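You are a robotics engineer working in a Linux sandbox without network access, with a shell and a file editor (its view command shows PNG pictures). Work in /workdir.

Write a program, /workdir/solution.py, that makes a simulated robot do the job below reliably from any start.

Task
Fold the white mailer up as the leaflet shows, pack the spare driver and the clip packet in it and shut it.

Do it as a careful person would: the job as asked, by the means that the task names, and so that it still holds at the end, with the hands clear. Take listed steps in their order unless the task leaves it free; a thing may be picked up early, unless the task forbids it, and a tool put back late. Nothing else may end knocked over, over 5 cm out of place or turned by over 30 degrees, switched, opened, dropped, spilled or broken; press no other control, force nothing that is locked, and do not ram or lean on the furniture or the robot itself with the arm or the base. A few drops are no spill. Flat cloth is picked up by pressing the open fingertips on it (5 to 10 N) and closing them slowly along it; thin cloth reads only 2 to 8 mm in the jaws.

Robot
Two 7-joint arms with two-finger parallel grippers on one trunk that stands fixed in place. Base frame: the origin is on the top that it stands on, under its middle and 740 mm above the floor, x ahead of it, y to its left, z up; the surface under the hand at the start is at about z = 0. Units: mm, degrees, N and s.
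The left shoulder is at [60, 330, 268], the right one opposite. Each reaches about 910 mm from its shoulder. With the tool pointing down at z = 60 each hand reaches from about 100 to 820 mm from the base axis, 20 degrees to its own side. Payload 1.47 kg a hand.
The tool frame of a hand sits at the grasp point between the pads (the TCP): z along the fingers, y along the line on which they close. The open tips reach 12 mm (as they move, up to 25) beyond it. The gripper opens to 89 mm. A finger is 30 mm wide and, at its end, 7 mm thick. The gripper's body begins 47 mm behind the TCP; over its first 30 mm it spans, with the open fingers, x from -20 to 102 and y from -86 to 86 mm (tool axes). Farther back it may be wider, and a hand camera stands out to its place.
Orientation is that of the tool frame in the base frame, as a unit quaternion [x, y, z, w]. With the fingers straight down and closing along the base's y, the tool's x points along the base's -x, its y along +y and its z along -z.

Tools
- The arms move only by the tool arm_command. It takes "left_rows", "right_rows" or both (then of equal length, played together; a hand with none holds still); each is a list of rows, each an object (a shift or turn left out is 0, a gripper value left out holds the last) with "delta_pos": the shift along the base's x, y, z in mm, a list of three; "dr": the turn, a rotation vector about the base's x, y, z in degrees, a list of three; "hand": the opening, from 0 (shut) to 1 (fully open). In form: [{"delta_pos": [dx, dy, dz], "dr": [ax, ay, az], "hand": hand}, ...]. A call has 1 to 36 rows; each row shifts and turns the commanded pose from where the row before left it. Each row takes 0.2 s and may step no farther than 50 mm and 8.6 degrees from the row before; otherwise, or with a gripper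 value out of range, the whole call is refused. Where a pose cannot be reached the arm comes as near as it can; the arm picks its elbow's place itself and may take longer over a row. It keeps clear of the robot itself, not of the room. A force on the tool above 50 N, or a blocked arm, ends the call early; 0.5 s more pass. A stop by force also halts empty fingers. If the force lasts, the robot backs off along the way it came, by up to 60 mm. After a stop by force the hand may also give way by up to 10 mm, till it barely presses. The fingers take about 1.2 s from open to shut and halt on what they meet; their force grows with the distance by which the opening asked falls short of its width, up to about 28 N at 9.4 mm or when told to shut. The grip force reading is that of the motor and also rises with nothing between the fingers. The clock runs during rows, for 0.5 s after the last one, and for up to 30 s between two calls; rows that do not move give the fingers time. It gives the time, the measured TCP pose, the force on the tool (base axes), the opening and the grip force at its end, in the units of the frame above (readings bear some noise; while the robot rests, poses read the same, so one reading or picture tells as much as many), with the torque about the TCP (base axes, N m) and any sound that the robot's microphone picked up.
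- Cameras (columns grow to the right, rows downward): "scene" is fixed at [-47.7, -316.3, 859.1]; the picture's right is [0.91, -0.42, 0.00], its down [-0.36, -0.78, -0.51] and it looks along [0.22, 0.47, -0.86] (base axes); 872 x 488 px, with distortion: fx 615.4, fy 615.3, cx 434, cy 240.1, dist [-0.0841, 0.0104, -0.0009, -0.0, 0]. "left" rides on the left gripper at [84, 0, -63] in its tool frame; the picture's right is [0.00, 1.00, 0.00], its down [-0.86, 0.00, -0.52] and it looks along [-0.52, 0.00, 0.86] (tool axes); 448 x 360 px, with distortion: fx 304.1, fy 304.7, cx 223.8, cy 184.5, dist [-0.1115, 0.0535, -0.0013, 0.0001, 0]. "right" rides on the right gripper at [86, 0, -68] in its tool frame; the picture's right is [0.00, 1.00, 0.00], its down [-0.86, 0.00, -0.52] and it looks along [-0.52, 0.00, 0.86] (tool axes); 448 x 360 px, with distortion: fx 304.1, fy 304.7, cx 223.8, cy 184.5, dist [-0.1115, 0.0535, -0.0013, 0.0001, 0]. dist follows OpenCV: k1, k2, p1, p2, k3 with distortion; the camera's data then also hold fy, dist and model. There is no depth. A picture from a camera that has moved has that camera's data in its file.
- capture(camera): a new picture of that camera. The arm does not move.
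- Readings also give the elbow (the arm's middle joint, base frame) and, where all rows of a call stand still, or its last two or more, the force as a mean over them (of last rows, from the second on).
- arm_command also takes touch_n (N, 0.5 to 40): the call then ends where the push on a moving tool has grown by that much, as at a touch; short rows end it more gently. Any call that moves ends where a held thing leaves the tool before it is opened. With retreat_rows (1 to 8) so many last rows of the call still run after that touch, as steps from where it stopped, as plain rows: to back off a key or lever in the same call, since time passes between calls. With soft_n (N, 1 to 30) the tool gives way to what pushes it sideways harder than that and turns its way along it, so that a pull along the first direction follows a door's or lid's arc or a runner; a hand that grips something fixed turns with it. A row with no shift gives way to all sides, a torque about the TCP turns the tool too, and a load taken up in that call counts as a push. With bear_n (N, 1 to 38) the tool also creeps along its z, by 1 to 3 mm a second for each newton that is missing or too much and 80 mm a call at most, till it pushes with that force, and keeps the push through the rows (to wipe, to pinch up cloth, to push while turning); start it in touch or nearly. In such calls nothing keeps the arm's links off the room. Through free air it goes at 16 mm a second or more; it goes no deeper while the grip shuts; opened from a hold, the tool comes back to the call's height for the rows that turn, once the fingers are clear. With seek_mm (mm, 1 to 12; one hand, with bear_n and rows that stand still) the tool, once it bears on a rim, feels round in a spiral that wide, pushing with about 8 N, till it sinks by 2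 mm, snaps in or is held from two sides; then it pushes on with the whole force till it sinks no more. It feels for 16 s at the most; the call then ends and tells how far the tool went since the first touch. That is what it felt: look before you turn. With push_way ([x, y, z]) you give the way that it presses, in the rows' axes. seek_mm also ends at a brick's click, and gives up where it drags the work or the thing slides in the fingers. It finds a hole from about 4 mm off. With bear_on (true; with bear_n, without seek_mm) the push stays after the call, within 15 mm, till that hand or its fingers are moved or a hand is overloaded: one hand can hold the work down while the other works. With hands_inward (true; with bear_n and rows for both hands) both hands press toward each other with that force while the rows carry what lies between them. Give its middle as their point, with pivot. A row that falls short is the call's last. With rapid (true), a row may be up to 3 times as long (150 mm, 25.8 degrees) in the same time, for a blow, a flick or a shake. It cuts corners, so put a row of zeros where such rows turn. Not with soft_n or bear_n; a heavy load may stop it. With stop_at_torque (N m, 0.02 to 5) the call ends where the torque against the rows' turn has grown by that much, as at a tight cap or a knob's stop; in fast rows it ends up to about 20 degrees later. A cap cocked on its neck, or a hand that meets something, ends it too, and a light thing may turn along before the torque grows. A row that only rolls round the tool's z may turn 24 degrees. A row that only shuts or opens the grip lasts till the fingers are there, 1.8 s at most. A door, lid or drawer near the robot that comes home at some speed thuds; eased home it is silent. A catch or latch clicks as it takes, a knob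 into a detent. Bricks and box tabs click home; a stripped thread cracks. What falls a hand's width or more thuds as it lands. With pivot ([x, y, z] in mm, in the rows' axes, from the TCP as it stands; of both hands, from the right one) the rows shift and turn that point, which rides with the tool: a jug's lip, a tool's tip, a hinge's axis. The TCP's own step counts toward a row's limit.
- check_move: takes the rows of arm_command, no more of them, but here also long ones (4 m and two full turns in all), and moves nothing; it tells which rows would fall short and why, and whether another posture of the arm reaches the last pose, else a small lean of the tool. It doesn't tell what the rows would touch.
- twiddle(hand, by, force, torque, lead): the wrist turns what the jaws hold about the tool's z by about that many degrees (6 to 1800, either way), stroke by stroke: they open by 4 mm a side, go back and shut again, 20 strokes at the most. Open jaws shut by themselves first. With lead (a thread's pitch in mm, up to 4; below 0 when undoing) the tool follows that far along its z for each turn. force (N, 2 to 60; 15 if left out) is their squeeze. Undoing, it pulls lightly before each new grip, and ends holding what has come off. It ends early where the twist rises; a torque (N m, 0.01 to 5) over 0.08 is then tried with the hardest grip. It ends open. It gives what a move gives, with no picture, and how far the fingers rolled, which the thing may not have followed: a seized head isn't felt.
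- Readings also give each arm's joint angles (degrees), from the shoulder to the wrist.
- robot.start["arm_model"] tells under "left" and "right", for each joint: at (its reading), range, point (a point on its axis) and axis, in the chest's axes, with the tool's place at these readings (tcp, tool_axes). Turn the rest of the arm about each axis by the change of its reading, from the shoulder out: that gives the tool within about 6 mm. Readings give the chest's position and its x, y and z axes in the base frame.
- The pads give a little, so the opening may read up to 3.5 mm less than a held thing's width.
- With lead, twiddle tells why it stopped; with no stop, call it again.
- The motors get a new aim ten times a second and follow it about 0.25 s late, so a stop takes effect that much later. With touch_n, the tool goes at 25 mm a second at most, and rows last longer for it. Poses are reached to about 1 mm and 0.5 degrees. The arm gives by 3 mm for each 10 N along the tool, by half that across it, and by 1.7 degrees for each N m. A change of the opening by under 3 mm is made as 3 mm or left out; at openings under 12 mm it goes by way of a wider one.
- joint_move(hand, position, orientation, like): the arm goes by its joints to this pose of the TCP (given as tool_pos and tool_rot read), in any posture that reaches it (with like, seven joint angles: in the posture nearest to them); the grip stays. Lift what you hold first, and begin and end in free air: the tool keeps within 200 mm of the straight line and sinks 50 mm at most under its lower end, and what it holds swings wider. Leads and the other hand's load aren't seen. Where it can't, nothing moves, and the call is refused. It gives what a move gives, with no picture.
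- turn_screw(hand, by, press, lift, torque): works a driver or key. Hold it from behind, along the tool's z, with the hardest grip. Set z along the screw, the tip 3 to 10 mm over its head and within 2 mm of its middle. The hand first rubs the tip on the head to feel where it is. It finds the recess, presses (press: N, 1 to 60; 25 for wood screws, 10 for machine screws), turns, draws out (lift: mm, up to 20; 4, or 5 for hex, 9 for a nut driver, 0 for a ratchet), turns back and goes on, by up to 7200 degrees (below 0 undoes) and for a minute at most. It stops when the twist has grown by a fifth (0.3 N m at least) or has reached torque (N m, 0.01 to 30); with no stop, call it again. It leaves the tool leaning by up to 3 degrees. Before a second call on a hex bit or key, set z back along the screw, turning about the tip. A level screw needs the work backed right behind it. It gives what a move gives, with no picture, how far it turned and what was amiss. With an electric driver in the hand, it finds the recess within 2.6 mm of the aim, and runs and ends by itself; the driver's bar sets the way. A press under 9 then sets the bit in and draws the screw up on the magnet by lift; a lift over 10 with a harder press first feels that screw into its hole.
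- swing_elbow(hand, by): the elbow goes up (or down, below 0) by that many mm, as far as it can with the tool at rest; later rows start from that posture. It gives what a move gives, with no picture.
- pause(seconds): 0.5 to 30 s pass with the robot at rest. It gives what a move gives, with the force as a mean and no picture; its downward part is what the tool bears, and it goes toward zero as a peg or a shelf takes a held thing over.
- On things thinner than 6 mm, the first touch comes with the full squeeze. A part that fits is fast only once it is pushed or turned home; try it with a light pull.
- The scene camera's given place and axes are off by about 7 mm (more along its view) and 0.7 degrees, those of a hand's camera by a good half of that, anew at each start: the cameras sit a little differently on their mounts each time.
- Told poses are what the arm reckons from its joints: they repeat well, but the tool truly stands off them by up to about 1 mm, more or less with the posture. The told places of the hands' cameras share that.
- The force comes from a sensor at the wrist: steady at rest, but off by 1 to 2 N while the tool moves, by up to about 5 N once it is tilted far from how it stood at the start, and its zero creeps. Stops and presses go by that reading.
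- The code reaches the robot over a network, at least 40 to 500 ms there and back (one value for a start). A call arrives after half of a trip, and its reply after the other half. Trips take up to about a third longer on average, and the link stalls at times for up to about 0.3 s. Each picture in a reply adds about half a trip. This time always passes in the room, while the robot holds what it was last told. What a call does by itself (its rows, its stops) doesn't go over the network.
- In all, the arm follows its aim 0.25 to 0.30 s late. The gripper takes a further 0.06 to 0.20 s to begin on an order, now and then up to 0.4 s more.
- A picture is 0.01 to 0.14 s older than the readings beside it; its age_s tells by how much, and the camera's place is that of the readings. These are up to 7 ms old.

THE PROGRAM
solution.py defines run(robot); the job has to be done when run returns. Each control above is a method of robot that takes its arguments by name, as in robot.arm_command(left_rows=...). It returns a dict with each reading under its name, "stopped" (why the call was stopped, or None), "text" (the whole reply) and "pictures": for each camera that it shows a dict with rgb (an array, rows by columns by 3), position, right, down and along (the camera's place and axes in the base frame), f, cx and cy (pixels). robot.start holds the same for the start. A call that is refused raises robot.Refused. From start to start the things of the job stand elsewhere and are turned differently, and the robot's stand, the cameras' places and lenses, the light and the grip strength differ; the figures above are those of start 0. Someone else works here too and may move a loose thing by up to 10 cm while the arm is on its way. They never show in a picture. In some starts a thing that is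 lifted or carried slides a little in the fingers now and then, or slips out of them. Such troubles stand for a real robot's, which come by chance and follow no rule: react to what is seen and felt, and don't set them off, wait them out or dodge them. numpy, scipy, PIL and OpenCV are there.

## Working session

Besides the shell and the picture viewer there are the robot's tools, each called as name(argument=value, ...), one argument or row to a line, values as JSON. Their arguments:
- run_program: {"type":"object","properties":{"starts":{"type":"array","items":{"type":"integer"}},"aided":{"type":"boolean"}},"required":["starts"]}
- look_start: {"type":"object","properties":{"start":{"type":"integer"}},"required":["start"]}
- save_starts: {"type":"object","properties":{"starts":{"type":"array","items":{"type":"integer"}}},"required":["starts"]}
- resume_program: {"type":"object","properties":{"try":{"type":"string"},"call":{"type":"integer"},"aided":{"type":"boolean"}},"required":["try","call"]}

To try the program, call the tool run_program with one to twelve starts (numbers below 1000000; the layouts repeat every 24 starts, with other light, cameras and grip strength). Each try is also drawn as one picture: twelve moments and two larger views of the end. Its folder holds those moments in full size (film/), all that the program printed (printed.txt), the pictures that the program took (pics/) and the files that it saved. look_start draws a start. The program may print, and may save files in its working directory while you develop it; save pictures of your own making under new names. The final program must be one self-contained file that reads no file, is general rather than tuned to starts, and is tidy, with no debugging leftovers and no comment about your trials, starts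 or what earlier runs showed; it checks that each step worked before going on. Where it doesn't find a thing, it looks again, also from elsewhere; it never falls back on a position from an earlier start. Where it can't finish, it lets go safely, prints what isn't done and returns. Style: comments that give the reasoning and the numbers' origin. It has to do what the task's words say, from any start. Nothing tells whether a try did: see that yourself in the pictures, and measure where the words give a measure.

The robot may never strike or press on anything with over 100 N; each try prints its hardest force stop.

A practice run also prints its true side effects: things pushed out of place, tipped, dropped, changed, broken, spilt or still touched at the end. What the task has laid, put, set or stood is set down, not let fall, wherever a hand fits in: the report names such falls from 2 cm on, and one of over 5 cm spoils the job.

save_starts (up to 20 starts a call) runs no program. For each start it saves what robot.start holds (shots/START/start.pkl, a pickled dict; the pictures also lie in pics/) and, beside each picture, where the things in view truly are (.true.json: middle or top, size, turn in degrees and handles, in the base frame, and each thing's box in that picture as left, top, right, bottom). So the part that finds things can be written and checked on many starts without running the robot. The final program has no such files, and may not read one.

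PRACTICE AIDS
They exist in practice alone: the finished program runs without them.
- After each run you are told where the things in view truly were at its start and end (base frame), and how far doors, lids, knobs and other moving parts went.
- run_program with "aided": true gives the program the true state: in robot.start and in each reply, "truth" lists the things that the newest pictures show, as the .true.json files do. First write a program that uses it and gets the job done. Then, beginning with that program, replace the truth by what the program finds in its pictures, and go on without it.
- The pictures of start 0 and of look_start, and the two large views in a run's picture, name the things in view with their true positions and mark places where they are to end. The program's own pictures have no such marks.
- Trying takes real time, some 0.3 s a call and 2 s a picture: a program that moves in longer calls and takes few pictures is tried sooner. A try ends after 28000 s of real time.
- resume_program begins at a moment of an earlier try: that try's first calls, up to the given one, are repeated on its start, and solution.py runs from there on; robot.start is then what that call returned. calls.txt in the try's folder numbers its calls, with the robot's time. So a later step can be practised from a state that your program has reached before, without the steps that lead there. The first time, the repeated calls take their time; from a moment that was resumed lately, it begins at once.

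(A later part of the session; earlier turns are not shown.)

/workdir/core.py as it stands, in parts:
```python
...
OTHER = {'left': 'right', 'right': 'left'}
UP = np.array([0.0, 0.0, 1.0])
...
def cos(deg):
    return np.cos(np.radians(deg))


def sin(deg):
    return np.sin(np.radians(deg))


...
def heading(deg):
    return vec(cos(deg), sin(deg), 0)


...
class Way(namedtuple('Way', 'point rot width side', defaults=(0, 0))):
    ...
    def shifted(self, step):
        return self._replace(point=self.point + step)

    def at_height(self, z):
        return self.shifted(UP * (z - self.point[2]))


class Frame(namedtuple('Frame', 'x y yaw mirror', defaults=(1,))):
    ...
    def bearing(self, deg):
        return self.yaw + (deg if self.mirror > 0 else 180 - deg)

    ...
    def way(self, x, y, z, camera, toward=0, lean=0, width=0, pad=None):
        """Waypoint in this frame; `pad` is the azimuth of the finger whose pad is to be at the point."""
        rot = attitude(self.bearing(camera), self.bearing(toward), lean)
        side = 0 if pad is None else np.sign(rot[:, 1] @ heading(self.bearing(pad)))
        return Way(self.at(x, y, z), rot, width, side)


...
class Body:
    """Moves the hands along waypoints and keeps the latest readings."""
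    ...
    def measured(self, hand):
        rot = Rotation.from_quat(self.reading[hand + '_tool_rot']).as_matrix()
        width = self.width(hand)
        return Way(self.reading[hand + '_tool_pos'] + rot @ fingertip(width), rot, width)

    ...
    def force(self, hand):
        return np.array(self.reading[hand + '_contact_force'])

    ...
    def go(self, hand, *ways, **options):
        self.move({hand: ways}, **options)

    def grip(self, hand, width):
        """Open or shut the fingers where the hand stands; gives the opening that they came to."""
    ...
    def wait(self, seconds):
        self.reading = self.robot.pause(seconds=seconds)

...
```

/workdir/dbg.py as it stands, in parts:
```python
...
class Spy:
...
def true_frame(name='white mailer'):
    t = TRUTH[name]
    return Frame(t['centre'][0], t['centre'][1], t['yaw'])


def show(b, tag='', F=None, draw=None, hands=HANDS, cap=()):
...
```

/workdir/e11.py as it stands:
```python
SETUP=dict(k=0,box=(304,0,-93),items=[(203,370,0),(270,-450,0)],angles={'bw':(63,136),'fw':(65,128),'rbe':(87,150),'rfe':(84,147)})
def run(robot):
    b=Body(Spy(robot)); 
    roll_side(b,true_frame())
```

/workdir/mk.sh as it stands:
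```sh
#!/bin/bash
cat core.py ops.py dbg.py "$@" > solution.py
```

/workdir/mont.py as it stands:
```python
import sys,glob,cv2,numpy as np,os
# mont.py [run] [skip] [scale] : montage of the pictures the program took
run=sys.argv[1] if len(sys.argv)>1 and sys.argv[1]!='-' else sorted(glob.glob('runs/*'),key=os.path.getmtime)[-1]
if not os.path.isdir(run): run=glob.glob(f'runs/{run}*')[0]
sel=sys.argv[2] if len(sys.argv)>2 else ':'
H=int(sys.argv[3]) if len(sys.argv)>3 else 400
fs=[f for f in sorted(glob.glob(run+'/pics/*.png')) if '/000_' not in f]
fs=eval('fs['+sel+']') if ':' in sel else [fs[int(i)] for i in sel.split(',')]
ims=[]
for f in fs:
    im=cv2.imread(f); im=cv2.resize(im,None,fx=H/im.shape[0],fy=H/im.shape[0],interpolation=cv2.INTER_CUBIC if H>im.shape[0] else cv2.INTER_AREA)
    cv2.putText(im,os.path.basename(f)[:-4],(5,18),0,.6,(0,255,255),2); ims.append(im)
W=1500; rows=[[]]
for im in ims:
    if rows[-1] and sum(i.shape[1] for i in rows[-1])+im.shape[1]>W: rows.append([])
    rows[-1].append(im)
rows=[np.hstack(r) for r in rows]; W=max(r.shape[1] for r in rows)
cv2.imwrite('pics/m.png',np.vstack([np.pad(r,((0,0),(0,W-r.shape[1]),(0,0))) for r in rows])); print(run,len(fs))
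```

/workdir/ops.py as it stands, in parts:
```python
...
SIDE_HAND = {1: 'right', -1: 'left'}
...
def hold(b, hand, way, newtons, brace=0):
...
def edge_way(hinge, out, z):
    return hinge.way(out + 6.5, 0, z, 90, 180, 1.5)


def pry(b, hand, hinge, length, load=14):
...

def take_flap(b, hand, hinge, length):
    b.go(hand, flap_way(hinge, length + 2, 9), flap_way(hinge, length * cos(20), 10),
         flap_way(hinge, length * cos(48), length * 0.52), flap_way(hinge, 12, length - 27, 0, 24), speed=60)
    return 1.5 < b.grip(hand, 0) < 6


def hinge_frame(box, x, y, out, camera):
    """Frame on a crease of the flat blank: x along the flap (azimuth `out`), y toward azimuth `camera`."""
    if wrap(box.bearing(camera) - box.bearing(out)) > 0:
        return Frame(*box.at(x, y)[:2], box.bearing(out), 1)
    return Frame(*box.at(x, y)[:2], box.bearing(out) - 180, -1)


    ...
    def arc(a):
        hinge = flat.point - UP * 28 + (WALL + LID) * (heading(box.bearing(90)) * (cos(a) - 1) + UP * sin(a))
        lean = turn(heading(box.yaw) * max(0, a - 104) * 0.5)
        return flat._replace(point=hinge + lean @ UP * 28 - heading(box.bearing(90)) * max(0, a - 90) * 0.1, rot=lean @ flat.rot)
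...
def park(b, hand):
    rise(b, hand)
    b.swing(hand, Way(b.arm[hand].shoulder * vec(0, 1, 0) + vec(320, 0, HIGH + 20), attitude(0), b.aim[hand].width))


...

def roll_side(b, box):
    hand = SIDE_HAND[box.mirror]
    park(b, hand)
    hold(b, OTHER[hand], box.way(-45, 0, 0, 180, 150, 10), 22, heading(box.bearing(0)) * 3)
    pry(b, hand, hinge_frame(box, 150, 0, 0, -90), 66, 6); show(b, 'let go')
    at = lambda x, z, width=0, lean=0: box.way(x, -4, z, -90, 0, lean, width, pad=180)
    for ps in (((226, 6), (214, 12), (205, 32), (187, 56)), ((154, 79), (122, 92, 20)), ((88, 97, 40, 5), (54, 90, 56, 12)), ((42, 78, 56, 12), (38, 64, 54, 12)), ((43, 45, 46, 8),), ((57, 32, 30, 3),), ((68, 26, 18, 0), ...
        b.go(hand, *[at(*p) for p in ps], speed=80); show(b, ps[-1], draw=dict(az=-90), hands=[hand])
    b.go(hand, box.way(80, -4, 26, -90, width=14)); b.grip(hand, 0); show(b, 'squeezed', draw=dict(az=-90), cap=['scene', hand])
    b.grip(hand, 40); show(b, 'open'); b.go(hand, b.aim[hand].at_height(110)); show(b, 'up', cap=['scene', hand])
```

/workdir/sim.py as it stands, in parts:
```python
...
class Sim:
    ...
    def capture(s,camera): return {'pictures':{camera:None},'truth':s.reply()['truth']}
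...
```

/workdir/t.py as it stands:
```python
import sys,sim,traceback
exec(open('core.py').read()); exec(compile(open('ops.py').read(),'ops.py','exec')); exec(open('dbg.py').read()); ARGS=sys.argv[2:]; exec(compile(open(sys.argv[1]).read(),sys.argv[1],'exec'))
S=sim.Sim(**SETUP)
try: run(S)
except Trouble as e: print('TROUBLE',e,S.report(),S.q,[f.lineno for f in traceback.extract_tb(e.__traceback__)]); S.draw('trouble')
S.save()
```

View /workdir/pics/s.png

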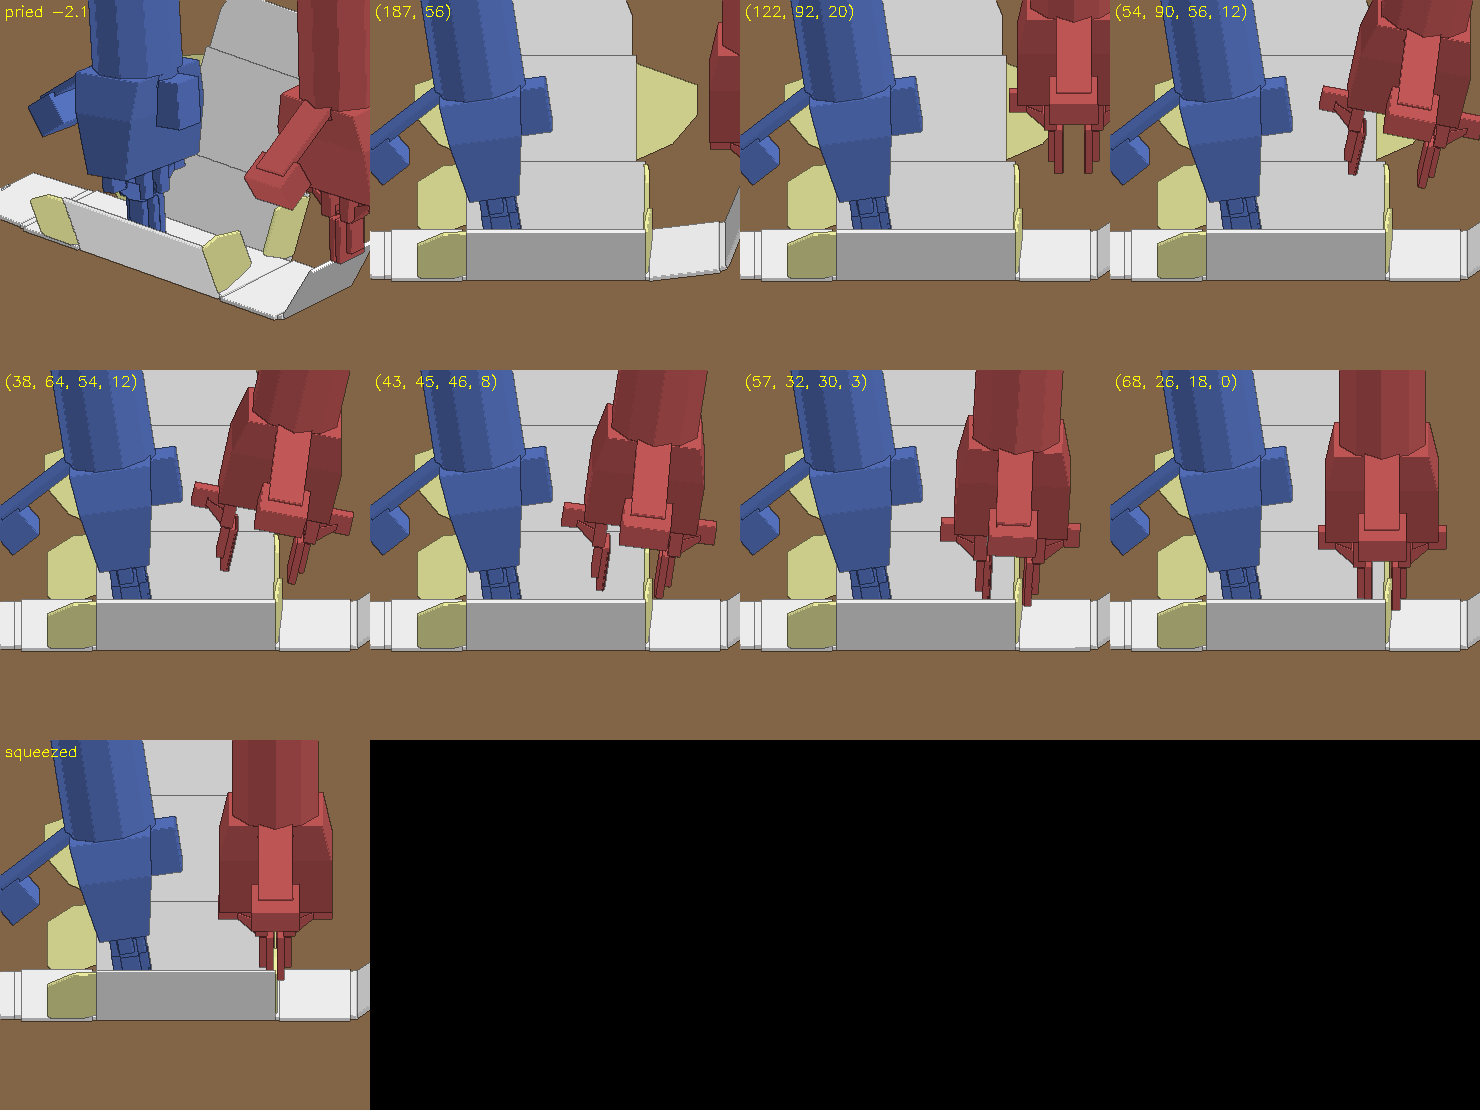

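```bash
cd /workdir && python3 - <<'E'
s=open('ops.py').read()
i=s.index('    for ps in (((226'); j=s.index('\n',i)
s=s[:i]+'''    arc = lambda a, *more: (90 + 82 * cos(a), 82 * sin(a), *more)
    for ps in (((226, 6), (205, 18), (180, 30), arc(24)), (arc(38), arc(52)), (arc(66), arc(80, 15)), (arc(94, 30, 4), arc(108, 44, 8), arc(122, 54, 12)), ((42, 56, 52, 12),), ((48, 42, 42, 8),), ((58, 32, 30, 3), (68, 27, 18, 0),)):'''+s[j:]
open('ops.py','w').write(s)
E
python3 t.py e11.py | cut -c1-220 | tail -20
```

```text
(np.float64(164.91072752669328), np.float64(33.35240473221562)) [#20 22s/2] box(304 -0 -93) bw=65 fw=67 rbe=88 rfe=85 riw=77 row=3 rwt=11 R(166 -4 33)f(2.0 0.0 0.3)w0
       L.finger~b:21 R.rib~riw:2 R.rib~riwt:4
(np.float64(140.48424097670397), np.float64(64.61688179575121)) [#21 24s/3] box(304 -0 -93) bw=65 fw=67 rbe=88 rfe=85 riw=89 row=14 rwt=11 R(141 -4 65)f(1.1 0.1 0.6)w0
       L.finger~b:23 R.rib~riw:3 R.rib~riwt:0.3
(np.float64(104.23915056868829), np.float64(80.75423574700106), 15) [#22 25s/3] box(304 -0 -93) bw=65 fw=67 rbe=88 rfe=85 riw=44 row=7 rwt=7 R(112 -4 81)f(0.0 -0.0 -0.0)w15
       L.finger~b:23 R.finger~riw:1.7 R.finger~riwt:1.2 R.rib~riw:0.9 R.rib~riwt:2
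(np.float64(46.546620332877204), np.float64(69.53994388482694), 54, 12) [#23 26s/4] box(304 -0 -93) bw=65 fw=67 rbe=88 rfe=85 riw=44 row=7 rwt=7 R(73 -4 64)f(0.0 0.0 -0.0)w54
       L.finger~b:21
(42, 56, 52, 12) [#24 27s/4] box(304 -0 -93) bw=65 fw=67 rbe=88 rfe=85 riw=44 row=7 rwt=7 R(67 -4 51)f(0.0 -0.0 -0.0)w52
       L.finger~b:21
(48, 42, 42, 8) [#25 28s/4] box(304 -0 -93) bw=65 fw=67 rbe=88 rfe=85 riw=44 row=7 rwt=7 R(69 -4 39)f(0.0 0.0 0.0)w42
       L.finger~b:21
(68, 27, 18, 0) [#26 29s/5] box(304 -0 -93) bw=65 fw=67 rbe=88 rfe=85 riw=44 row=7 rwt=7 R(77 -4 27)f(-0.0 0.0 0.0)w18
       L.finger~b:21 R.pad~rfe:0.1
squeezed [#28 30s/5] box(304 -0 -93) bw=65 fw=66 rbe=88 rfe=90 riw=44 row=7 rwt=7 L(-44 0 5)f(-1.0 0.1 21.2)w0 R(80 -4 26)f(0.2 -0.0 -0.3)w3
       L.finger~b:21 R.pad~rfe:56
open [#29 32s/5] box(304 -0 -93) bw=65 fw=67 rbe=88 rfe=86 riw=44 row=7 rwt=7 L(-44 0 5)f(-0.9 0.1 21.2)w0 R(80 -4 27)f(-0.0 -0.0 0.0)w40
       L.finger~b:21 R.pad~rfe:48
up [#30 33s/5] box(304 -0 -93) bw=65 fw=67 rbe=88 rfe=86 riw=44 row=7 rwt=7 L(-44 0 5)f(-0.9 0.1 21.2)w0 R(80 -4 110)f(-0.0 -0.0 -0.0)w40
       L.finger~b:21
```

View /workdir/pics/s.png

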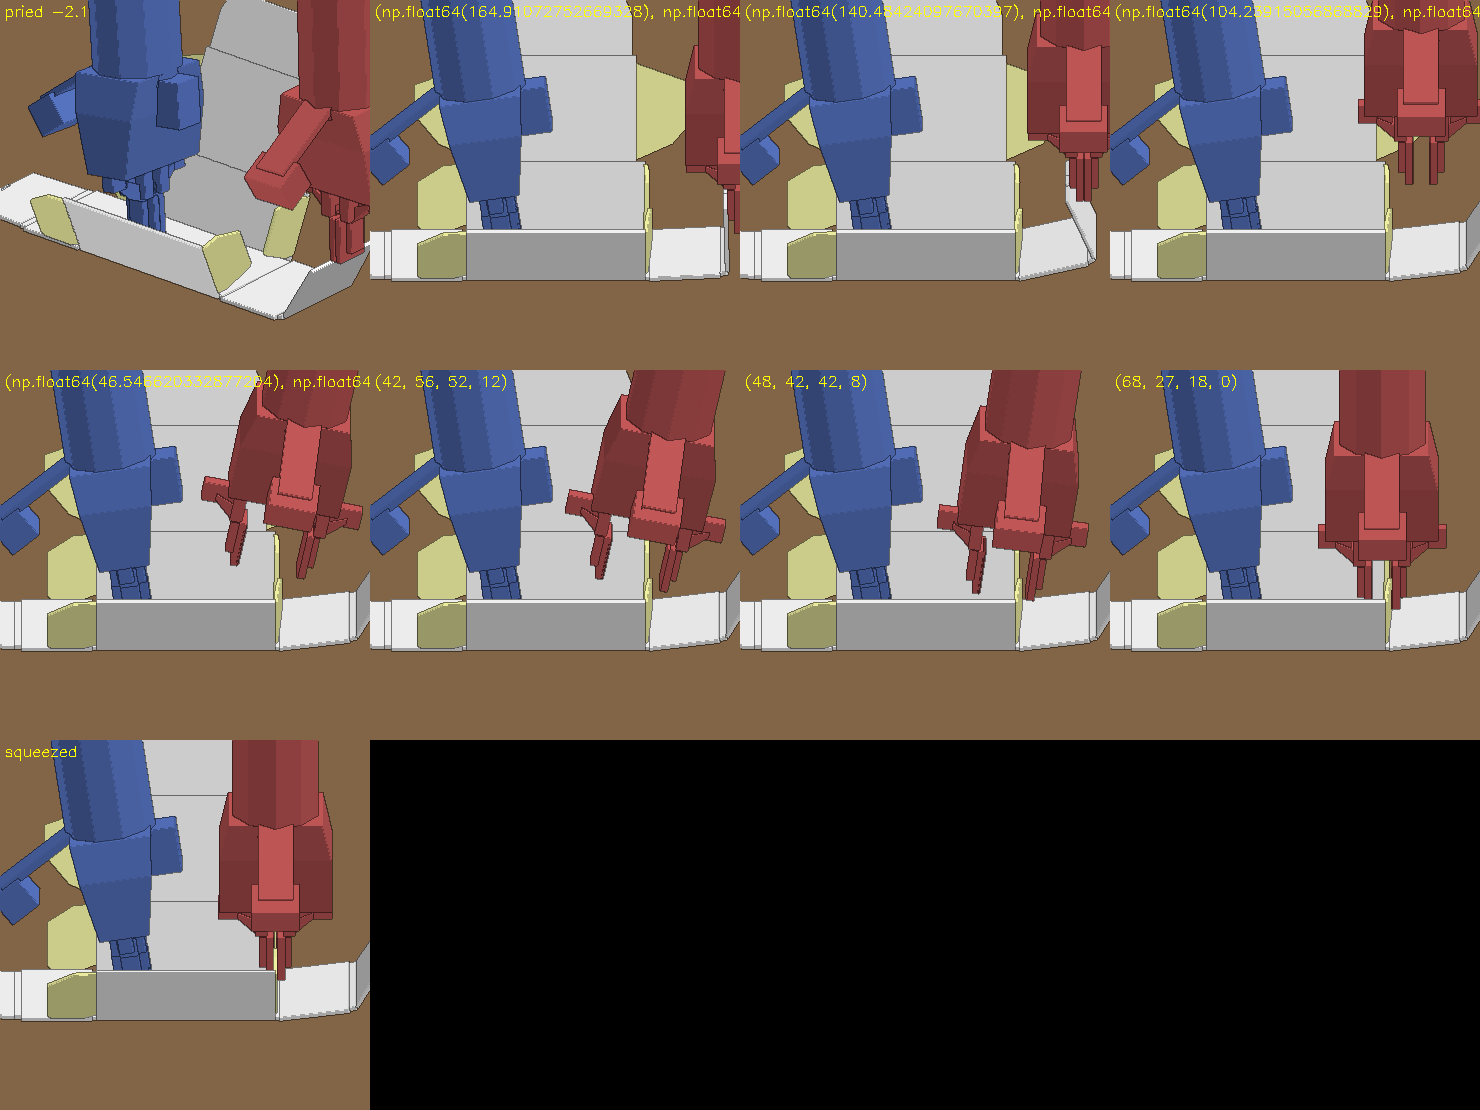

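```bash
cd /workdir && python3 - <<'E'
s=open('ops.py').read()
i=s.index('def roll_side')
s=s[:i]+'''def raise_side(b, box):
    hand = SIDE_HAND[box.mirror]
    park(b, hand)
    hold(b, OTHER[hand], box.way(-45, 0, 0, 180, 150, 10), 22, heading(box.bearing(0)) * 3)
    hinge = hinge_frame(box, 151, 0, 0, -90)
    pry(b, hand, hinge, 65, 6); show(b, 'let go')
    print(take_flap(b, hand, hinge, 65)); show(b, 'taken')
    flat = b.aim[hand]
    arc = lambda a: flat.shifted(65 * (heading(box.bearing(0)) * (cos(a) - 1) + UP * sin(a)))
    b.go(hand, *map(arc, range(12, 85, 12)), speed=80); show(b, 'raised', draw=dict(az=-90), cap=['scene']); b.wait(3)
    b.go(hand, *map(arc, (72, 60, 48)), speed=80); b.grip(hand, 30); b.go(hand, b.aim[hand].at_height(135)); show(b, 'released')


def roll_side(b, box):
    hand = SIDE_HAND[box.mirror]
    at = lambda x, z, width=30, lean=0: box.way(x, -4, z, -90, 0, lean, width, pad=180)
    arc = lambda a, *more: (round(90 + 84 * cos(a)), round(84 * sin(a)), *more)
    for ps in (((180, 135), (180, 60), arc(45), arc(58)), (arc(70), arc(82)), (arc(94, 34, 4), arc(108, 44, 8), arc(122, 54, 12)), ((42, 56, 52, 12),), ((48, 42, 42, 8),), ((58, 32, 30, 3), (68, 27, 18, 0),)):
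        b.go(hand, *[at(*p) for p in ps], speed=80); show(b, ps[-1], draw=dict(az=-90), hands=[hand])
    b.go(hand, box.way(80, -4, 26, -90, width=14)); b.grip(hand, 0); show(b, 'squeezed', draw=dict(az=-90), cap=['scene', hand])
    b.grip(hand, 40); show(b, 'open'); b.go(hand, b.aim[hand].at_height(110)); show(b, 'up', cap=['scene', hand])
'''
open('ops.py','w').write(s)
E
sed -i 's/    roll_side(b,true_frame())/    raise_side(b,true_frame()); roll_side(b,true_frame())/' e11.py
python3 t.py e11.py | cut -c1-220 | tail -26
```

```text
       L.finger~b:21 R.finger~riwt:6
False
taken [#21 24s/4] box(307 32 -93) bw=65 fw=67 rbe=88 rfe=85 riw=63 L(-14 -1 5)f(-7.0 0.5 21.1)w0 R(187 -1 47)f(12.1 -0.1 22.6)w0
       L.finger~b:38 R.finger~riwt:52 R.rib~riwt:45
raised [#22 26s/4] box(307 32 -93) bw=65 fw=67 rbe=88 rfe=85 riw=38 L(-14 -1 5)f(-6.1 0.5 21.1)w0 R(125 -1 103)f(0.0 0.0 -0.0)w0
       L.finger~b:22 R.finger~riwt:16 R.rib~riwt:20
released [#26 32s/5] box(307 32 -93) bw=65 fw=67 rbe=88 rfe=85 riw=38 L(-13 -1 5)f(-4.3 0.4 21.2)w0 R(162 -1 135)f(-0.0 -0.0 -0.0)w30
       L.finger~b:21
(135, 71) [#27 35s/5] box(307 32 -93) bw=65 fw=67 rbe=88 rfe=85 riw=38 R(150 -4 71)f(0.0 -0.0 -0.0)w30
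       L.finger~b:21
(102, 83) [#28 36s/6] box(307 32 -93) bw=65 fw=67 rbe=88 rfe=85 riw=38 R(117 -4 83)f(0.0 -0.0 -0.0)w30
       L.finger~b:21
(45, 71, 54, 12) [#29 37s/6] box(307 32 -93) bw=65 fw=67 rbe=88 rfe=85 riw=38 R(77 -4 69)f(17.7 -0.2 12.1)w52
       L.block~R.knuckle:20 L.finger~b:37 !arms=-9
(42, 56, 52, 12) [#30 38s/6] box(307 32 -93) bw=65 fw=67 rbe=88 rfe=85 riw=38 R(74 -4 52)f(20.5 -0.4 4.0)w49
       L.block~R.knuckle:30 L.finger~b:43 !arms=-14
(48, 42, 42, 8) [#31 39s/7] box(307 32 -93) bw=65 fw=67 rbe=88 rfe=85 riw=38 R(69 -4 39)f(0.0 -0.0 0.0)w42
       L.block~R.knuckle:20 L.finger~b:28 !arms=-14
(68, 27, 18, 0) [#32 40s/7] box(307 32 -93) bw=65 fw=67 rbe=88 rfe=85 riw=38 R(77 -4 27)f(0.8 -0.0 0.3)w18
       L.block~R.body:1.2 L.finger~b:22 R.pad~rfe:0.1 !arms=-7
squeezed [#34 41s/8] box(307 32 -93) bw=65 fw=66 rbe=88 rfe=90 riw=38 L(-14 -1 5)f(-5.0 0.3 21.2)w0 R(80 -4 26)f(0.2 0.0 -0.3)w3
       L.block~R.body:0.5 L.finger~b:21 R.pad~rfe:57 !arms=-2
open [#35 43s/8] box(307 32 -93) bw=65 fw=67 rbe=88 rfe=86 riw=38 L(-14 -1 5)f(-4.6 0.2 21.2)w0 R(80 -4 27)f(-0.0 -0.0 0.0)w40
       L.finger~b:21 R.pad~rfe:48 !arms=-2
   ! stopped in row 3: force
TROUBLE stopped in row 3: force L.block~R.knuckle:77 L.finger~b:21 !arms=-13 {'left': array([ 47.5,   7.6,  -0.5, 149.3,  26. ,  22.8, 110. ]), 'right': array([  93.7,  -15.2,  -43.7,  145.2,  -14.4,   46.8, -116.1])} [4
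```

```bash
cd /workdir && python3 - <<'E'
s=open('ops.py').read()
i=s.index('def take_flap'); j=s.index('def hinge_frame')
s=s[:i]+'''def take_flap(b, hand, hinge, length):
    straddle = lambda out, z: hinge.way(out, 0, z, 90, width=out + 10, pad=0)
    b.go(hand, edge_way(hinge, length + 8, length), straddle(length + 6, length), straddle(length + 6, 8), speed=100)
    b.go(hand, *[straddle(length * cos(a) + 1, length * sin(a) - 11) for a in (20, 34, 48)], straddle(10, length - 27), speed=60)
    return 1.5 < b.grip(hand, 0) < 6


'''+s[j:]
open('ops.py','w').write(s)
E
python3 t.py e11.py | cut -c1-220 | tail -25
```

```text
True
taken [#22 27s/3] box(304 0 -93) bw=65 fw=67 rbe=88 rfe=85 riw=79 rwt=11 L(-44 0 5)f(-1.4 0.1 21.2)w0 R(153 -0 39)f(4.1 -0.1 0.9)w3
       L.finger~b:21 R.pad~riw:31 R.pad~riwt:26
raised [#23 29s/4] box(304 0 -93) bw=65 fw=67 rbe=88 rfe=85 riw=9 row=81 L(-44 0 5)f(-1.4 0.1 21.1)w0 R(94 0 106)f(3.0 0.2 8.2)w3
       L.finger~b:22 R.pad~riw:32 R.pad~riwt:39 rfe~row:0.2
released [#27 35s/5] box(304 -0 -93) bw=65 fw=67 rbe=88 rfe=85 riw=37 row=45 rwt=2 L(-44 0 5)f(-0.9 0.1 21.0)w0 R(129 0 135)f(0.0 0.0 -0.0)w30
       L.finger~b:23 R.pad~riw:32 R.pad~riwt:45 rfe~row:0.4
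(135, 71) [#28 38s/5] box(304 -0 -93) bw=65 fw=67 rbe=88 rfe=85 riw=53 row=50 rwt=3 R(150 -4 71)f(0.7 0.0 0.5)w30
       L.finger~b:23 R.rib~riw:1.4 R.slant~riwt:3
(102, 83) [#29 39s/6] box(304 -0 -93) bw=65 fw=67 rbe=88 rfe=85 riw=55 row=70 rwt=4 R(117 -4 84)f(0.9 0.0 1.7)w30
       L.finger~b:23 R.finger~riw:3 R.rib~riw:2
(45, 71, 54, 12) [#30 41s/6] box(304 -0 -93) bw=65 fw=67 rbe=88 rfe=87 riw=86 row=85 rwt=9 R(71 -4 66)f(-0.2 0.3 1.6)w54
       L.finger~b:23 R.finger~riw:4 R.pad~riw:3 rbe~row:0.4 rfe~row:0.5
(42, 56, 52, 12) [#31 42s/6] box(304 -0 -93) bw=65 fw=67 rbe=88 rfe=88 riw=100 row=86 rwt=13 R(67 -4 51)f(-0.4 0.3 1.8)w52
       L.finger~b:23 R.pad~riw:3 rbe~row:0.1 rfe~row:0.3
(48, 42, 42, 8) [#32 42s/7] box(304 -0 -93) bw=65 fw=67 rbe=87 rfe=86 riw=100 row=83 rwt=33 R(69 -4 40)f(-0.4 0.3 1.5)w42
       L.finger~b:24 R.pad~riw:4 R.pad~row:5 rbe~riw:1.2 rfe~row:0.3
(68, 27, 18, 0) [#33 44s/7] box(304 -0 -93) bw=65 fw=67 rbe=89 rfe=89 riw=100 row=89 rwt=68 R(77 -4 27)f(-0.0 -0.0 1.2)w19
       L.finger~b:23 R.pad~riw:4 R.pad~row:6 rbe~riw:0.6 rbe~row:0.7 rfe~riw:6 rfe~row:3
squeezed [#35 45s/8] box(304 -0 -93) bw=65 fw=67 rbe=90 rfe=90 riw=90 row=90 rwt=90 L(-44 0 5)f(-0.2 0.1 21.2)w0 R(80 -4 26)f(0.6 -0.3 -0.4)w9
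       L.finger~b:22 R.pad~riw:29 R.pad~row:30 rbe~riw:1.2 rbe~row:0.9 rfe~riw:3 rfe~row:1.8
open [#36 46s/8] box(304 -0 -93) bw=65 fw=67 rbe=90 rfe=90 riw=90 row=90 rwt=90 L(-44 0 5)f(-0.1 0.2 21.1)w0 R(80 -4 27)f(-0.0 -0.0 -0.0)w40
       L.finger~b:23 R.pad~riw:25 R.pad~row:24 rbe~row:0.3 rfe~row:0.4
up [#37 47s/8] box(304 -0 -93) bw=65 fw=67 rbe=90 rfe=90 riw=90 row=90 rwt=90 L(-44 0 5)f(0.0 0.2 21.1)w0 R(80 -4 110)f(-0.0 -0.0 -0.0)w40
       L.finger~b:23 rbe~row:0.3 rfe~row:0.3
```

```bash
cd /workdir && ./mk.sh e11.py && sed -n 116,124p runs/028*/calls.txt
```

```text
116 220.0 s arm_command
117 220.1 s capture
118 223.7 s pause
119 226.1 s arm_command
120 226.1 s capture
121 226.2 s capture
122 228.0 s arm_command
123 229.8 s arm_command
124 231.0 s joint_move
```

resume_program(
  try="028_start24",
  call=120,
  aided=true,
)

```text
start 24: the program ran to its end; ended at 289 s after 43 calls; force stops 0; side effects: spares box is still touched; picture: runs/029_start24/film.png
truly, at the start (base frame, mm): white mailer middle [70.0, 152.0, 2.0], turned -85.0 degrees; spare driver middle [203.0, 370.0, 11.0], turned -82.0 degrees; clip packet middle [217.0, -117.0, 9.0], turned -59.0 degrees; leaflet middle [486.0, 128.0, 133.0], turned -81.0 degrees; white mailer tuck flap middle [304.0, 173.0, 2.0], turned to -0.0 degrees (shut 90.0, open 0.0); white mailer right lid wing middle [237.0, 72.0, 2.0], turned to 0.0 degrees (shut 90.0, open 0.0); white mailer lid middle [229.0, 167.0, 2.0], turned to -0.0 degrees (shut 90.0, open 0.0)
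truly, at the end (base frame, mm): white mailer middle [304.0, -1.0, 2.0], turned -93.0 degrees; spare driver middle [203.0, 370.0, 11.0], turned -82.0 degrees; white mailer inside top [308.0, -1.0, 3.0], turned -93.0 degrees; white mailer right inner wall middle [298.0, -98.0, 73.0], turned to 72.6 degrees (shut 90.0, open 0.0); white mailer left outer wall middle [311.0, 114.0, 2.0], turned to 0.2 degrees (shut 90.0, open 0.0); white mailer back wall middle [367.0, -5.0, 30.0], turned to 63.8 degrees (shut 90.0, open 0.0); white mailer left back ear middle [372.0, 97.0, 28.0], turned to -1.2 degrees (shut 90.0, open 0.0); white mailer front wall middle [242.0, 3.0, 30.0], turned to 65.0 degrees (shut 90.0, open 0.0); white mailer left front ear middle [248.0, 104.0, 29.0], turned to -0.0 degrees (shut 90.0, open 0.0); white mailer right wall top middle [297.0, -124.0, 55.0], turned to 25.3 degrees (shut 90.0, open 0.0); white mailer right front ear middle [257.0, -81.0, 38.0], turned to 83.4 degrees (shut 90.0, open 0.0); white mailer left wall top middle [313.0, 149.0, 2.0], turned to -0.8 degrees (shut 90.0, open 0.0); white mailer right back ear middle [342.0, -85.0, 38.0], turned to 84.1 degrees (shut 90.0, open 0.0); white mailer right lid wing middle [396.0, -101.0, 100.0], turned to -1.3 degrees (shut 90.0, open 0.0); white mailer right outer wall middle [298.0, -104.0, 26.0], turned to 51.8 degrees (shut 90.0, open 0.0); white mailer left lid wing middle [407.0, 88.0, 100.0], turned to 0.1 degrees (shut 90.0, open 0.0)
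truly, parts that move: white mailer tuck flap turns from 90 (shut) to 0 (open) degrees: -0 at the start, -0 to 5.3 on the way, 4.8 at the end; white mailer right lid wing turns from 90 (shut) to 0 (open) degrees: 0 at the start, -1.3 to 0.2 on the way, -1.3 at the end; white mailer lid turns from 90 (shut) to 0 (open) degrees: -0 at the start, -0 to 1.4 on the way, 0 at the end; white mailer right inner wall turns from 90 (shut) to 0 (open) degrees: 0.2 at the start, 0.1 to 132.1 on the way, 72.6 at the end; white mailer right wall top turns from 90 (shut) to 0 (open) degrees: 0 at the start, -2.9 to 54.2 on the way, 25.3 at the end; white mailer right outer wall turns from 90 (shut) to 0 (open) degrees: -0.3 at the start, -0.3 to 98.6 on the way, 51.8 at the end; white mailer right back ear turns from 90 (shut) to 0 (open) degrees: -1.4 at the start, -1.4 to 151.9 on the way, 84.1 at the end; white mailer right front ear turns from 90 (shut) to 0 (open) degrees: 0.6 at the start, 0.5 to 147 on the way, 83.4 at the end
[#17 250s/206] box(304 0 -93) bw=63 fw=65 rbe=86 rfe=84? tf=5? L(-45 1 5)f(-3.3 -0.3 20.0)w0 R(230 -0 -0)f(0.4 -0.9 3.0)w0
in [#18 252s/209] box(304 0 -93) bw=63 fw=65 rbe=86 rfe=84? tf=5? L(-45 1 5)f(-3.2 -0.2 20.0)w0 R(224 -1 0)f(6.2 0.3 2.5)w0
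edge [#18 252s/209] box(304 0 -93) bw=63 fw=65 rbe=86 rfe=84? tf=5? L(-45 1 5)f(-3.2 -0.2 20.0)w0 R(224 -1 0)f(6.2 0.3 2.5)w0
loaded -0.1 [66.2  0.9  0.1] [70.5 -0.   0. ] [#18 252s/209] box(304 0 -93) bw=63 fw=65 rbe=86 rfe=84? tf=5? L(-45 1 5)f(-3.2 -0.2 20.0)w0 R(224 -1 0)f(6.2 0.3 2.5)w0
pried 1.2 [#19 253s/213] box(304 0 -93) bw=63 fw=65 rbe=86 rfe=84 riw=51 rwt=9 tf=5? L(-45 1 5)f(-3.4 -0.2 19.9)w0 R(192 -1 56)f(5.6 -3.7 6.8)w0
let go [#20 255s/215] box(304 0 -93) bw=63 fw=65 rbe=86 rfe=84? riw=21 tf=5? L(-45 1 5)f(-3.5 -0.2 19.9)w0 R(232 -0 39)f(-0.1 -0.1 -0.1)w0
True
taken [#23 263s/232] box(304 0 -93) bw=63 fw=65 rbe=86 rfe=84 riw=76 row=3 rwt=11 tf=5? L(-45 1 5)f(-3.1 -0.3 19.9)w0 R(153 -0 38)f(4.2 0.7 1.0)w3
raised [#24 265s/238] box(304 0 -93) bw=63 fw=65 rbe=86 rfe=86 riw=11 row=82 rwt=-3 tf=5? L(-45 1 4)f(-2.8 -0.3 19.8)w0 R(94 -0 103)f(1.3 1.8 -1.3)w3
released [#29 272s/255] box(304 0 -93) bw=63 fw=65 rbe=86 rfe=84? riw=34 row=45? tf=5? L(-45 1 4)f(-2.6 -0.2 19.8)w0 R(131 -0 136)f(-0.2 -0.0 0.0)w30
(135, 71) [#30 275s/263] box(304 0 -93) bw=63 fw=65 rbe=86 rfe=84 riw=44 row=55 rwt=4 tf=5? R(150 -5 72)f(0.2 -0.4 0.5)w30
(102, 83) [#31 277s/265] box(304 0 -93) bw=63 fw=65 rbe=86 rfe=84 riw=42 row=77 rwt=4 tf=5? R(117 -5 83)f(0.2 -0.3 0.8)w30
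(45, 71, 54, 12) [#32 279s/269] box(304 0 -93) bw=64 fw=65 rbe=109 rfe=110 riw=69 row=99 rwt=12 tf=5? R(71 -5 66)f(0.7 0.9 1.8)w54
(42, 56, 52, 12) [#33 280s/271] box(304 0 -93) bw=64 fw=65 rbe=106 rfe=106 riw=94 row=97 rwt=14 tf=5? R(67 -5 51)f(-0.2 0.1 1.6)w51
(48, 42, 42, 8) [#34 281s/275] box(304 0 -93) bw=64 fw=65 rbe=90 rfe=90 riw=119 row=90 rwt=11 tf=5? R(69 -5 39)f(-0.6 -0.2 1.3)w42
(68, 27, 18, 0) [#35 283s/278] box(304 0 -93) bw=64 fw=65 rbe=90 rfe=90 riw=132 row=90 rwt=27 tf=5? R(75 -4 29)f(-2.3 -1.8 5.5)w21
squeezed [#37 286s/285] box(304 -1 -93) bw=64 fw=65 rbe=90 rfe=90 riw=124 row=90 rwt=53 tf=5? L(-45 1 5)f(-1.4 -0.2 19.2)w0 R(80 -4 26)f(1.9 0.6 2.3)w10
open [#40 287s/291] box(304 -1 -93) bw=64 fw=65 rbe=89 rfe=89 riw=114 row=88 rwt=40 tf=5? L(-45 1 5)f(-1.3 -0.3 19.1)w0 R(79 -5 27)f(-0.9 -0.4 0.5)w40
up [#41 288s/293] box(304 -1 -93) bw=64 fw=65 rbe=84 rfe=83 riw=73 row=52 rwt=25 tf=5? L(-45 1 5)f(-1.3 -0.3 19.3)w0 R(79 -5 110)f(-0.5 -0.1 0.3)w40
```

```bash
cd /workdir && python3 mont.py 029 1: 480; head -20 runs/029*/printed.txt | cut -c1-200 | head -5
```

```text
runs/029_start24 5
   ! stopped in row 3 (left hand): the held thing left the tool; the commanded pose is now the measured one
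table [#17 250s/206] box(304 0 -93) bw=63 fw=65 rbe=86 rfe=84? tf=5? L(-45 1 5)f(-3.3 -0.3 20.0)w0 R(230 -0 -0)f(0.4 -0.9 3.0)w0
in [#18 252s/209] box(304 0 -93) bw=63 fw=65 rbe=86 rfe=84? tf=5? L(-45 1 5)f(-3.2 -0.2 20.0)w0 R(224 -1 0)f(6.2 0.3 2.5)w0
edge [#18 252s/209] box(304 0 -93) bw=63 fw=65 rbe=86 rfe=84? tf=5? L(-45 1 5)f(-3.2 -0.2 20.0)w0 R(224 -1 0)f(6.2 0.3 2.5)w0
loaded -0.1 [66.2  0.9  0.1] [70.5 -0.   0. ] [#18 252s/209] box(304 0 -93) bw=63 fw=65 rbe=86 rfe=84? tf=5? L(-45 1 5)f(-3.2 -0.2 20.0)w0 R(224 -1 0)f(6.2 0.3 2.5)w0
```

View /workdir/pics/m.png

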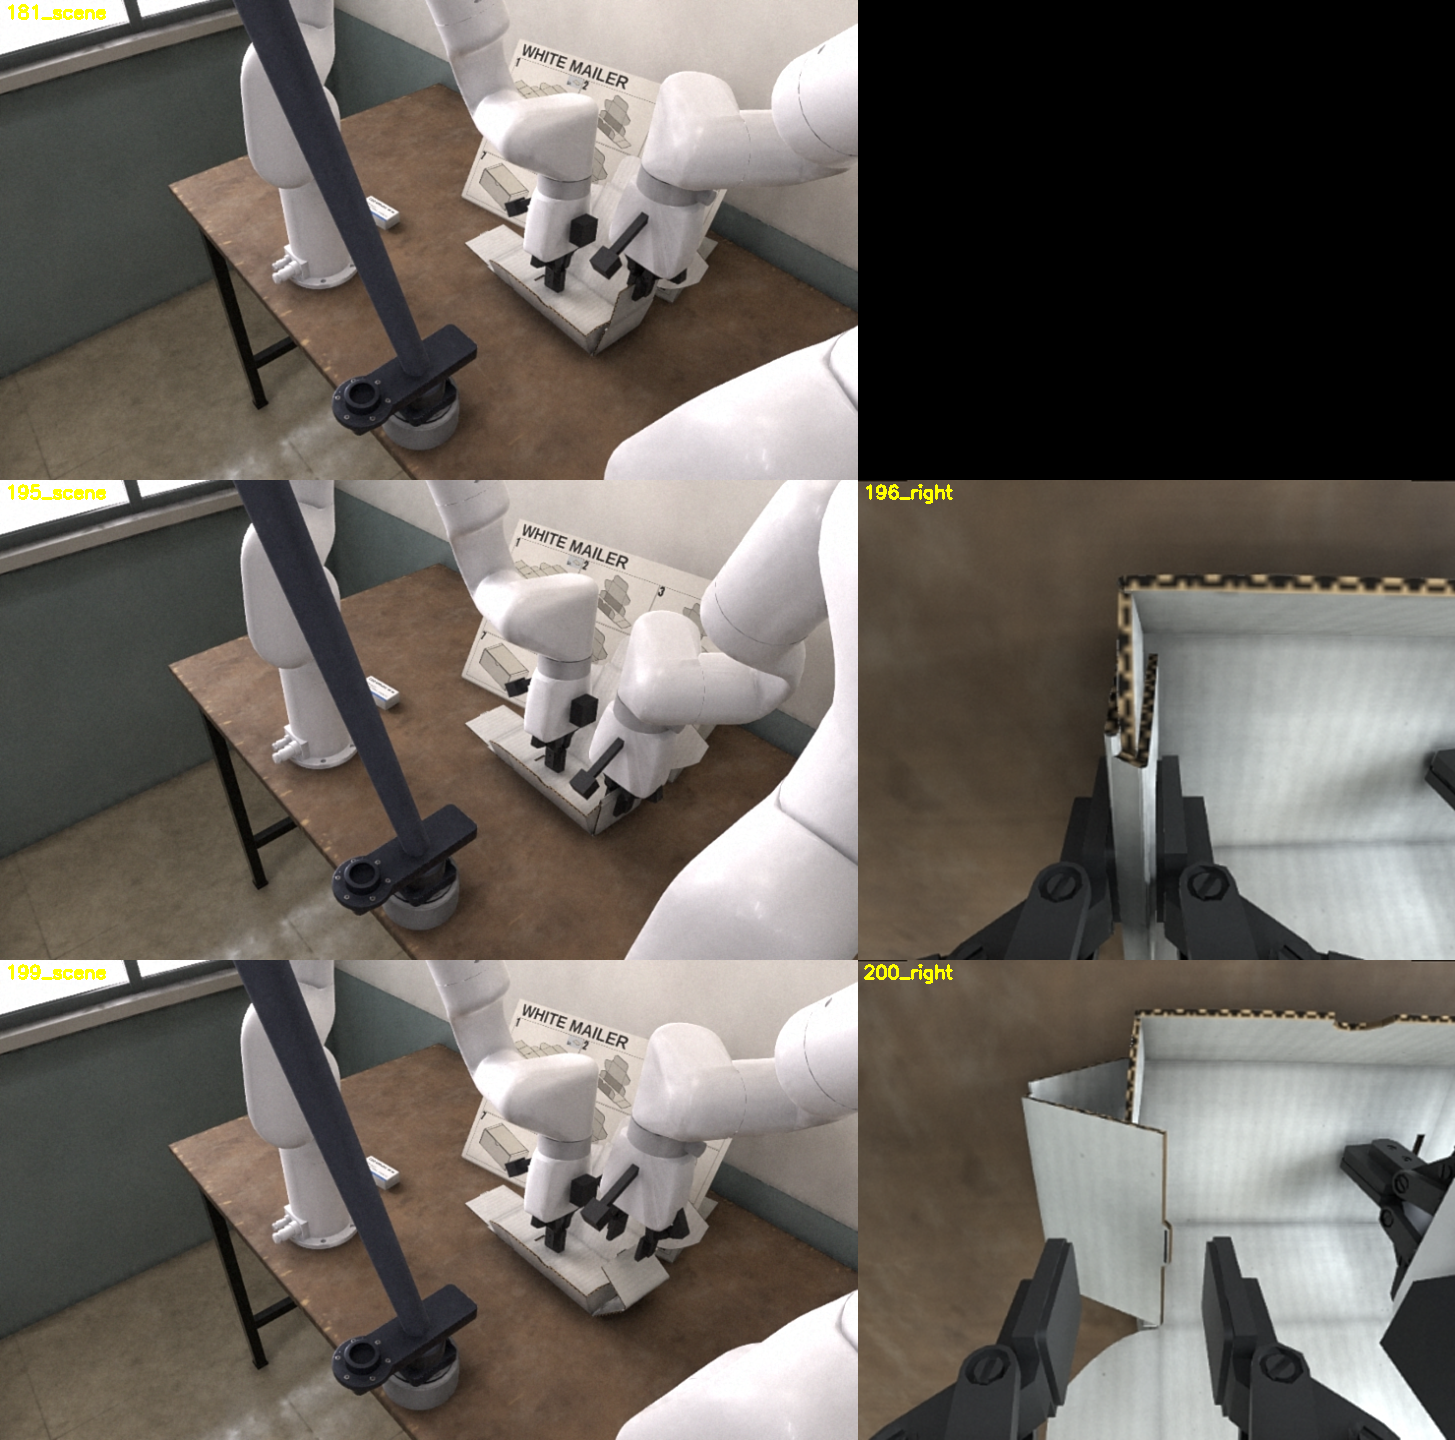

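```bash
cd /workdir && cat > e12.py <<'E'
def run(robot):
    b=Body(Spy(robot)); h='right'; b.robot.capture(camera='scene'); box=true_frame()
    b.grip(h,0); show(b,'start')
    for i in range(5):
        b.go(h,b.aim[h].shifted(-UP*3)); show(b,i,hands=[h])
        if b.force(h)[2]>38: break
    show(b,'pushed',cap=[h])
    b.go(h,b.measured(h)._replace(width=0).at_height(26)); b.grip(h,14); show(b,'loose')
    b.go(h,box.way(80,20,30,-90,-90,38,14),speed=40); show(b,'leant',cap=['scene'])
    b.grip(h,8)
    for i in range(8):
        b.go(h,b.aim[h].shifted(-UP*2.5)); show(b,i,hands=[h])
        if b.force(h)[2]>25: break
    show(b,'pressed',cap=['scene',h])
    b.grip(h,40); b.go(h,b.aim[h].at_height(110)); show(b,'up',cap=['scene'])
E
./mk.sh e12.py; sed -n 155,160p runs/029*/calls.txt
```

```text
155 282.6 s arm_command
156 283.9 s arm_command
157 285.6 s arm_command
158 285.6 s capture
159 285.7 s capture
160 287.1 s arm_command
```

resume_program(
  try="029_start24",
  call=157,
  aided=true,
)

```text
start 24: the program ran to its end; ended at 302 s after 22 calls; force stops 0; side effects: spares box is still touched; picture: runs/030_start24/film.png
truly, at the start (base frame, mm): white mailer middle [70.0, 152.0, 2.0], turned -85.0 degrees; spare driver middle [203.0, 370.0, 11.0], turned -82.0 degrees; clip packet middle [217.0, -117.0, 9.0], turned -59.0 degrees; leaflet middle [486.0, 128.0, 133.0], turned -81.0 degrees; white mailer tuck flap middle [304.0, 173.0, 2.0], turned to -0.0 degrees (shut 90.0, open 0.0); white mailer right lid wing middle [237.0, 72.0, 2.0], turned to 0.0 degrees (shut 90.0, open 0.0); white mailer lid middle [229.0, 167.0, 2.0], turned to -0.0 degrees (shut 90.0, open 0.0)
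truly, at the end (base frame, mm): white mailer middle [304.0, -1.0, 2.0], turned -93.0 degrees; spare driver middle [203.0, 370.0, 11.0], turned -82.0 degrees; white mailer inside top [308.0, -1.0, 3.0], turned -93.0 degrees; white mailer right inner wall middle [299.0, -95.0, 69.0], turned to 72.7 degrees (shut 90.0, open 0.0); white mailer left outer wall middle [310.0, 114.0, 2.0], turned to 0.8 degrees (shut 90.0, open 0.0); white mailer back wall middle [367.0, -5.0, 30.0], turned to 63.9 degrees (shut 90.0, open 0.0); white mailer front wall middle [242.0, 2.0, 30.0], turned to 65.1 degrees (shut 90.0, open 0.0); white mailer left front ear middle [248.0, 104.0, 29.0], turned to -0.0 degrees (shut 90.0, open 0.0); white mailer right wall top middle [297.0, -123.0, 55.0], turned to 33.4 degrees (shut 90.0, open 0.0); white mailer right lid wing middle [396.0, -101.0, 100.0], turned to -1.2 degrees (shut 90.0, open 0.0); white mailer right front ear middle [257.0, -81.0, 38.0], turned to 82.8 degrees (shut 90.0, open 0.0); white mailer left wall top middle [312.0, 149.0, 2.0], turned to -0.8 degrees (shut 90.0, open 0.0); white mailer right outer wall middle [298.0, -104.0, 26.0], turned to 51.9 degrees (shut 90.0, open 0.0); white mailer lid middle [401.0, -6.0, 101.0], turned to 0.0 degrees (shut 90.0, open 0.0); white mailer left inner wall middle [314.0, 182.0, 3.0], turned to 0.7 degrees (shut 90.0, open 0.0); white mailer tuck flap middle [432.0, -8.0, 169.0], turned to 4.7 degrees (shut 90.0, open 0.0)
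truly, parts that move: white mailer tuck flap turns from 90 (shut) to 0 (open) degrees: -0 at the start, -0 to 4.8 on the way, 4.7 at the end; white mailer right lid wing turns from 90 (shut) to 0 (open) degrees: 0 at the start, -1.3 to 0 on the way, -1.2 at the end; white mailer lid turns from 90 (shut) to 0 (open) degrees: -0 at the start, -0 to 0.1 on the way, 0 at the end; white mailer left inner wall turns from 90 (shut) to 0 (open) degrees: 1 at the start, 0.7 to 1 on the way, 0.7 at the end; white mailer left wall top turns from 90 (shut) to 0 (open) degrees: -0.9 at the start, -0.9 to -0.8 on the way, -0.8 at the end; white mailer right wall top turns from 90 (shut) to 0 (open) degrees: -0.2 at the start, -2.9 to 61 on the way, 33.4 at the end; white mailer right inner wall turns from 90 (shut) to 0 (open) degrees: 0.3 at the start, 0.2 to 132.1 on the way, 72.7 at the end; white mailer right outer wall turns from 90 (shut) to 0 (open) degrees: 0.1 at the start, -0.1 to 98.6 on the way, 51.9 at the end
start [#2 286s/103] box(304 -1 -93) bw=64 fw=65 rbe=90 rfe=90 riw=122 row=90 rwt=58 L(-45 1 5)f(-1.3 -0.3 19.2)w0 R(80 -4 26)f(1.7 1.6 1.2)w9
0 [#3 287s/105] box(304 -1 -93) bw=64 fw=65 rbe=90 rfe=90 riw=121 row=90 rwt=58 R(80 -4 26)f(6.2 -3.3 12.8)w9
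1 [#4 288s/107] box(304 -1 -93) bw=64 fw=65 rbe=90 rfe=90 riw=120 row=90 rwt=59 R(80 -4 26)f(9.8 -6.4 22.7)w9
2 [#5 289s/109] box(304 -1 -93) bw=64 fw=65 rbe=90 rfe=90 riw=120 row=90 rwt=60 R(80 -4 25)f(12.1 -8.2 30.8)w9
3 [#6 290s/111] box(304 -1 -93) bw=64 fw=65 rbe=90 rfe=90 riw=119 row=90 rwt=60 R(80 -4 25)f(12.7 -9.1 35.2)w9
4 [#7 290s/113] box(304 -1 -93) bw=64 fw=65 rbe=90 rfe=90 riw=119 row=90 rwt=61 R(80 -3 21)f(14.8 -7.1 36.1)w9
pushed [#7 290s/113] box(304 -1 -93) bw=64 fw=65 rbe=90 rfe=90 riw=119 row=90 rwt=61 L(-45 1 5)f(-1.6 -0.1 19.0)w0 R(80 -3 21)f(14.8 -7.1 36.1)w9
loose [#10 292s/118] box(304 -1 -93) bw=64 fw=65 rbe=90? rfe=89 riw=119 row=90 rwt=54 L(-45 1 5)f(-1.1 -0.4 19.2)w0 R(79 -3 26)f(-1.6 0.6 -0.4)w14
leant [#11 294s/122] box(304 -1 -93) bw=64 fw=65 rbe=90? rfe=90 riw=122 row=90 rwt=51 L(-45 1 5)f(-0.9 -0.1 18.8)w0 R(79 20 30)f(-2.4 -0.7 0.8)w14
0 [#14 296s/128] box(304 -1 -93) bw=64 fw=65 rbe=90 rfe=90 riw=121 row=90 rwt=58 R(80 20 30)f(4.9 -1.1 8.0)w10
1 [#15 297s/131] box(304 -1 -93) bw=64 fw=65 rbe=90 rfe=90 riw=120 row=90 rwt=59 R(81 19 29)f(6.5 -1.5 14.2)w9
2 [#16 298s/133] box(304 -1 -93) bw=64 fw=65 rbe=90 rfe=90 riw=120 row=90 rwt=60 R(81 20 29)f(8.3 -2.5 20.7)w9
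3 [#17 299s/135] box(304 -1 -93) bw=64 fw=65 rbe=90 rfe=90 riw=119 row=90 rwt=60 R(80 20 29)f(11.8 -3.0 28.3)w9
pressed [#17 299s/135] box(304 -1 -93) bw=64 fw=65 rbe=90 rfe=90 riw=119 row=90 rwt=60 L(-45 1 5)f(-1.1 -0.1 18.9)w0 R(80 20 29)f(11.8 -3.0 28.3)w9
up [#21 302s/145] box(304 -1 -93) bw=64? fw=65 rbe=84 rfe=83 riw=73 row=52 rwt=33 tf=5 L(-45 1 5)f(-1.4 -0.2 19.4)w0 R(79 18 111)f(-0.6 -0.1 0.9)w40
```

```bash
cd /workdir && ls runs/030*/pics | grep png; python3 mont.py 030 3,4 480
```

```text
197_scene.png
204_right.png
208_scene.png
214_scene.png
215_right.png
218_scene.png
runs/030_start24 2
```

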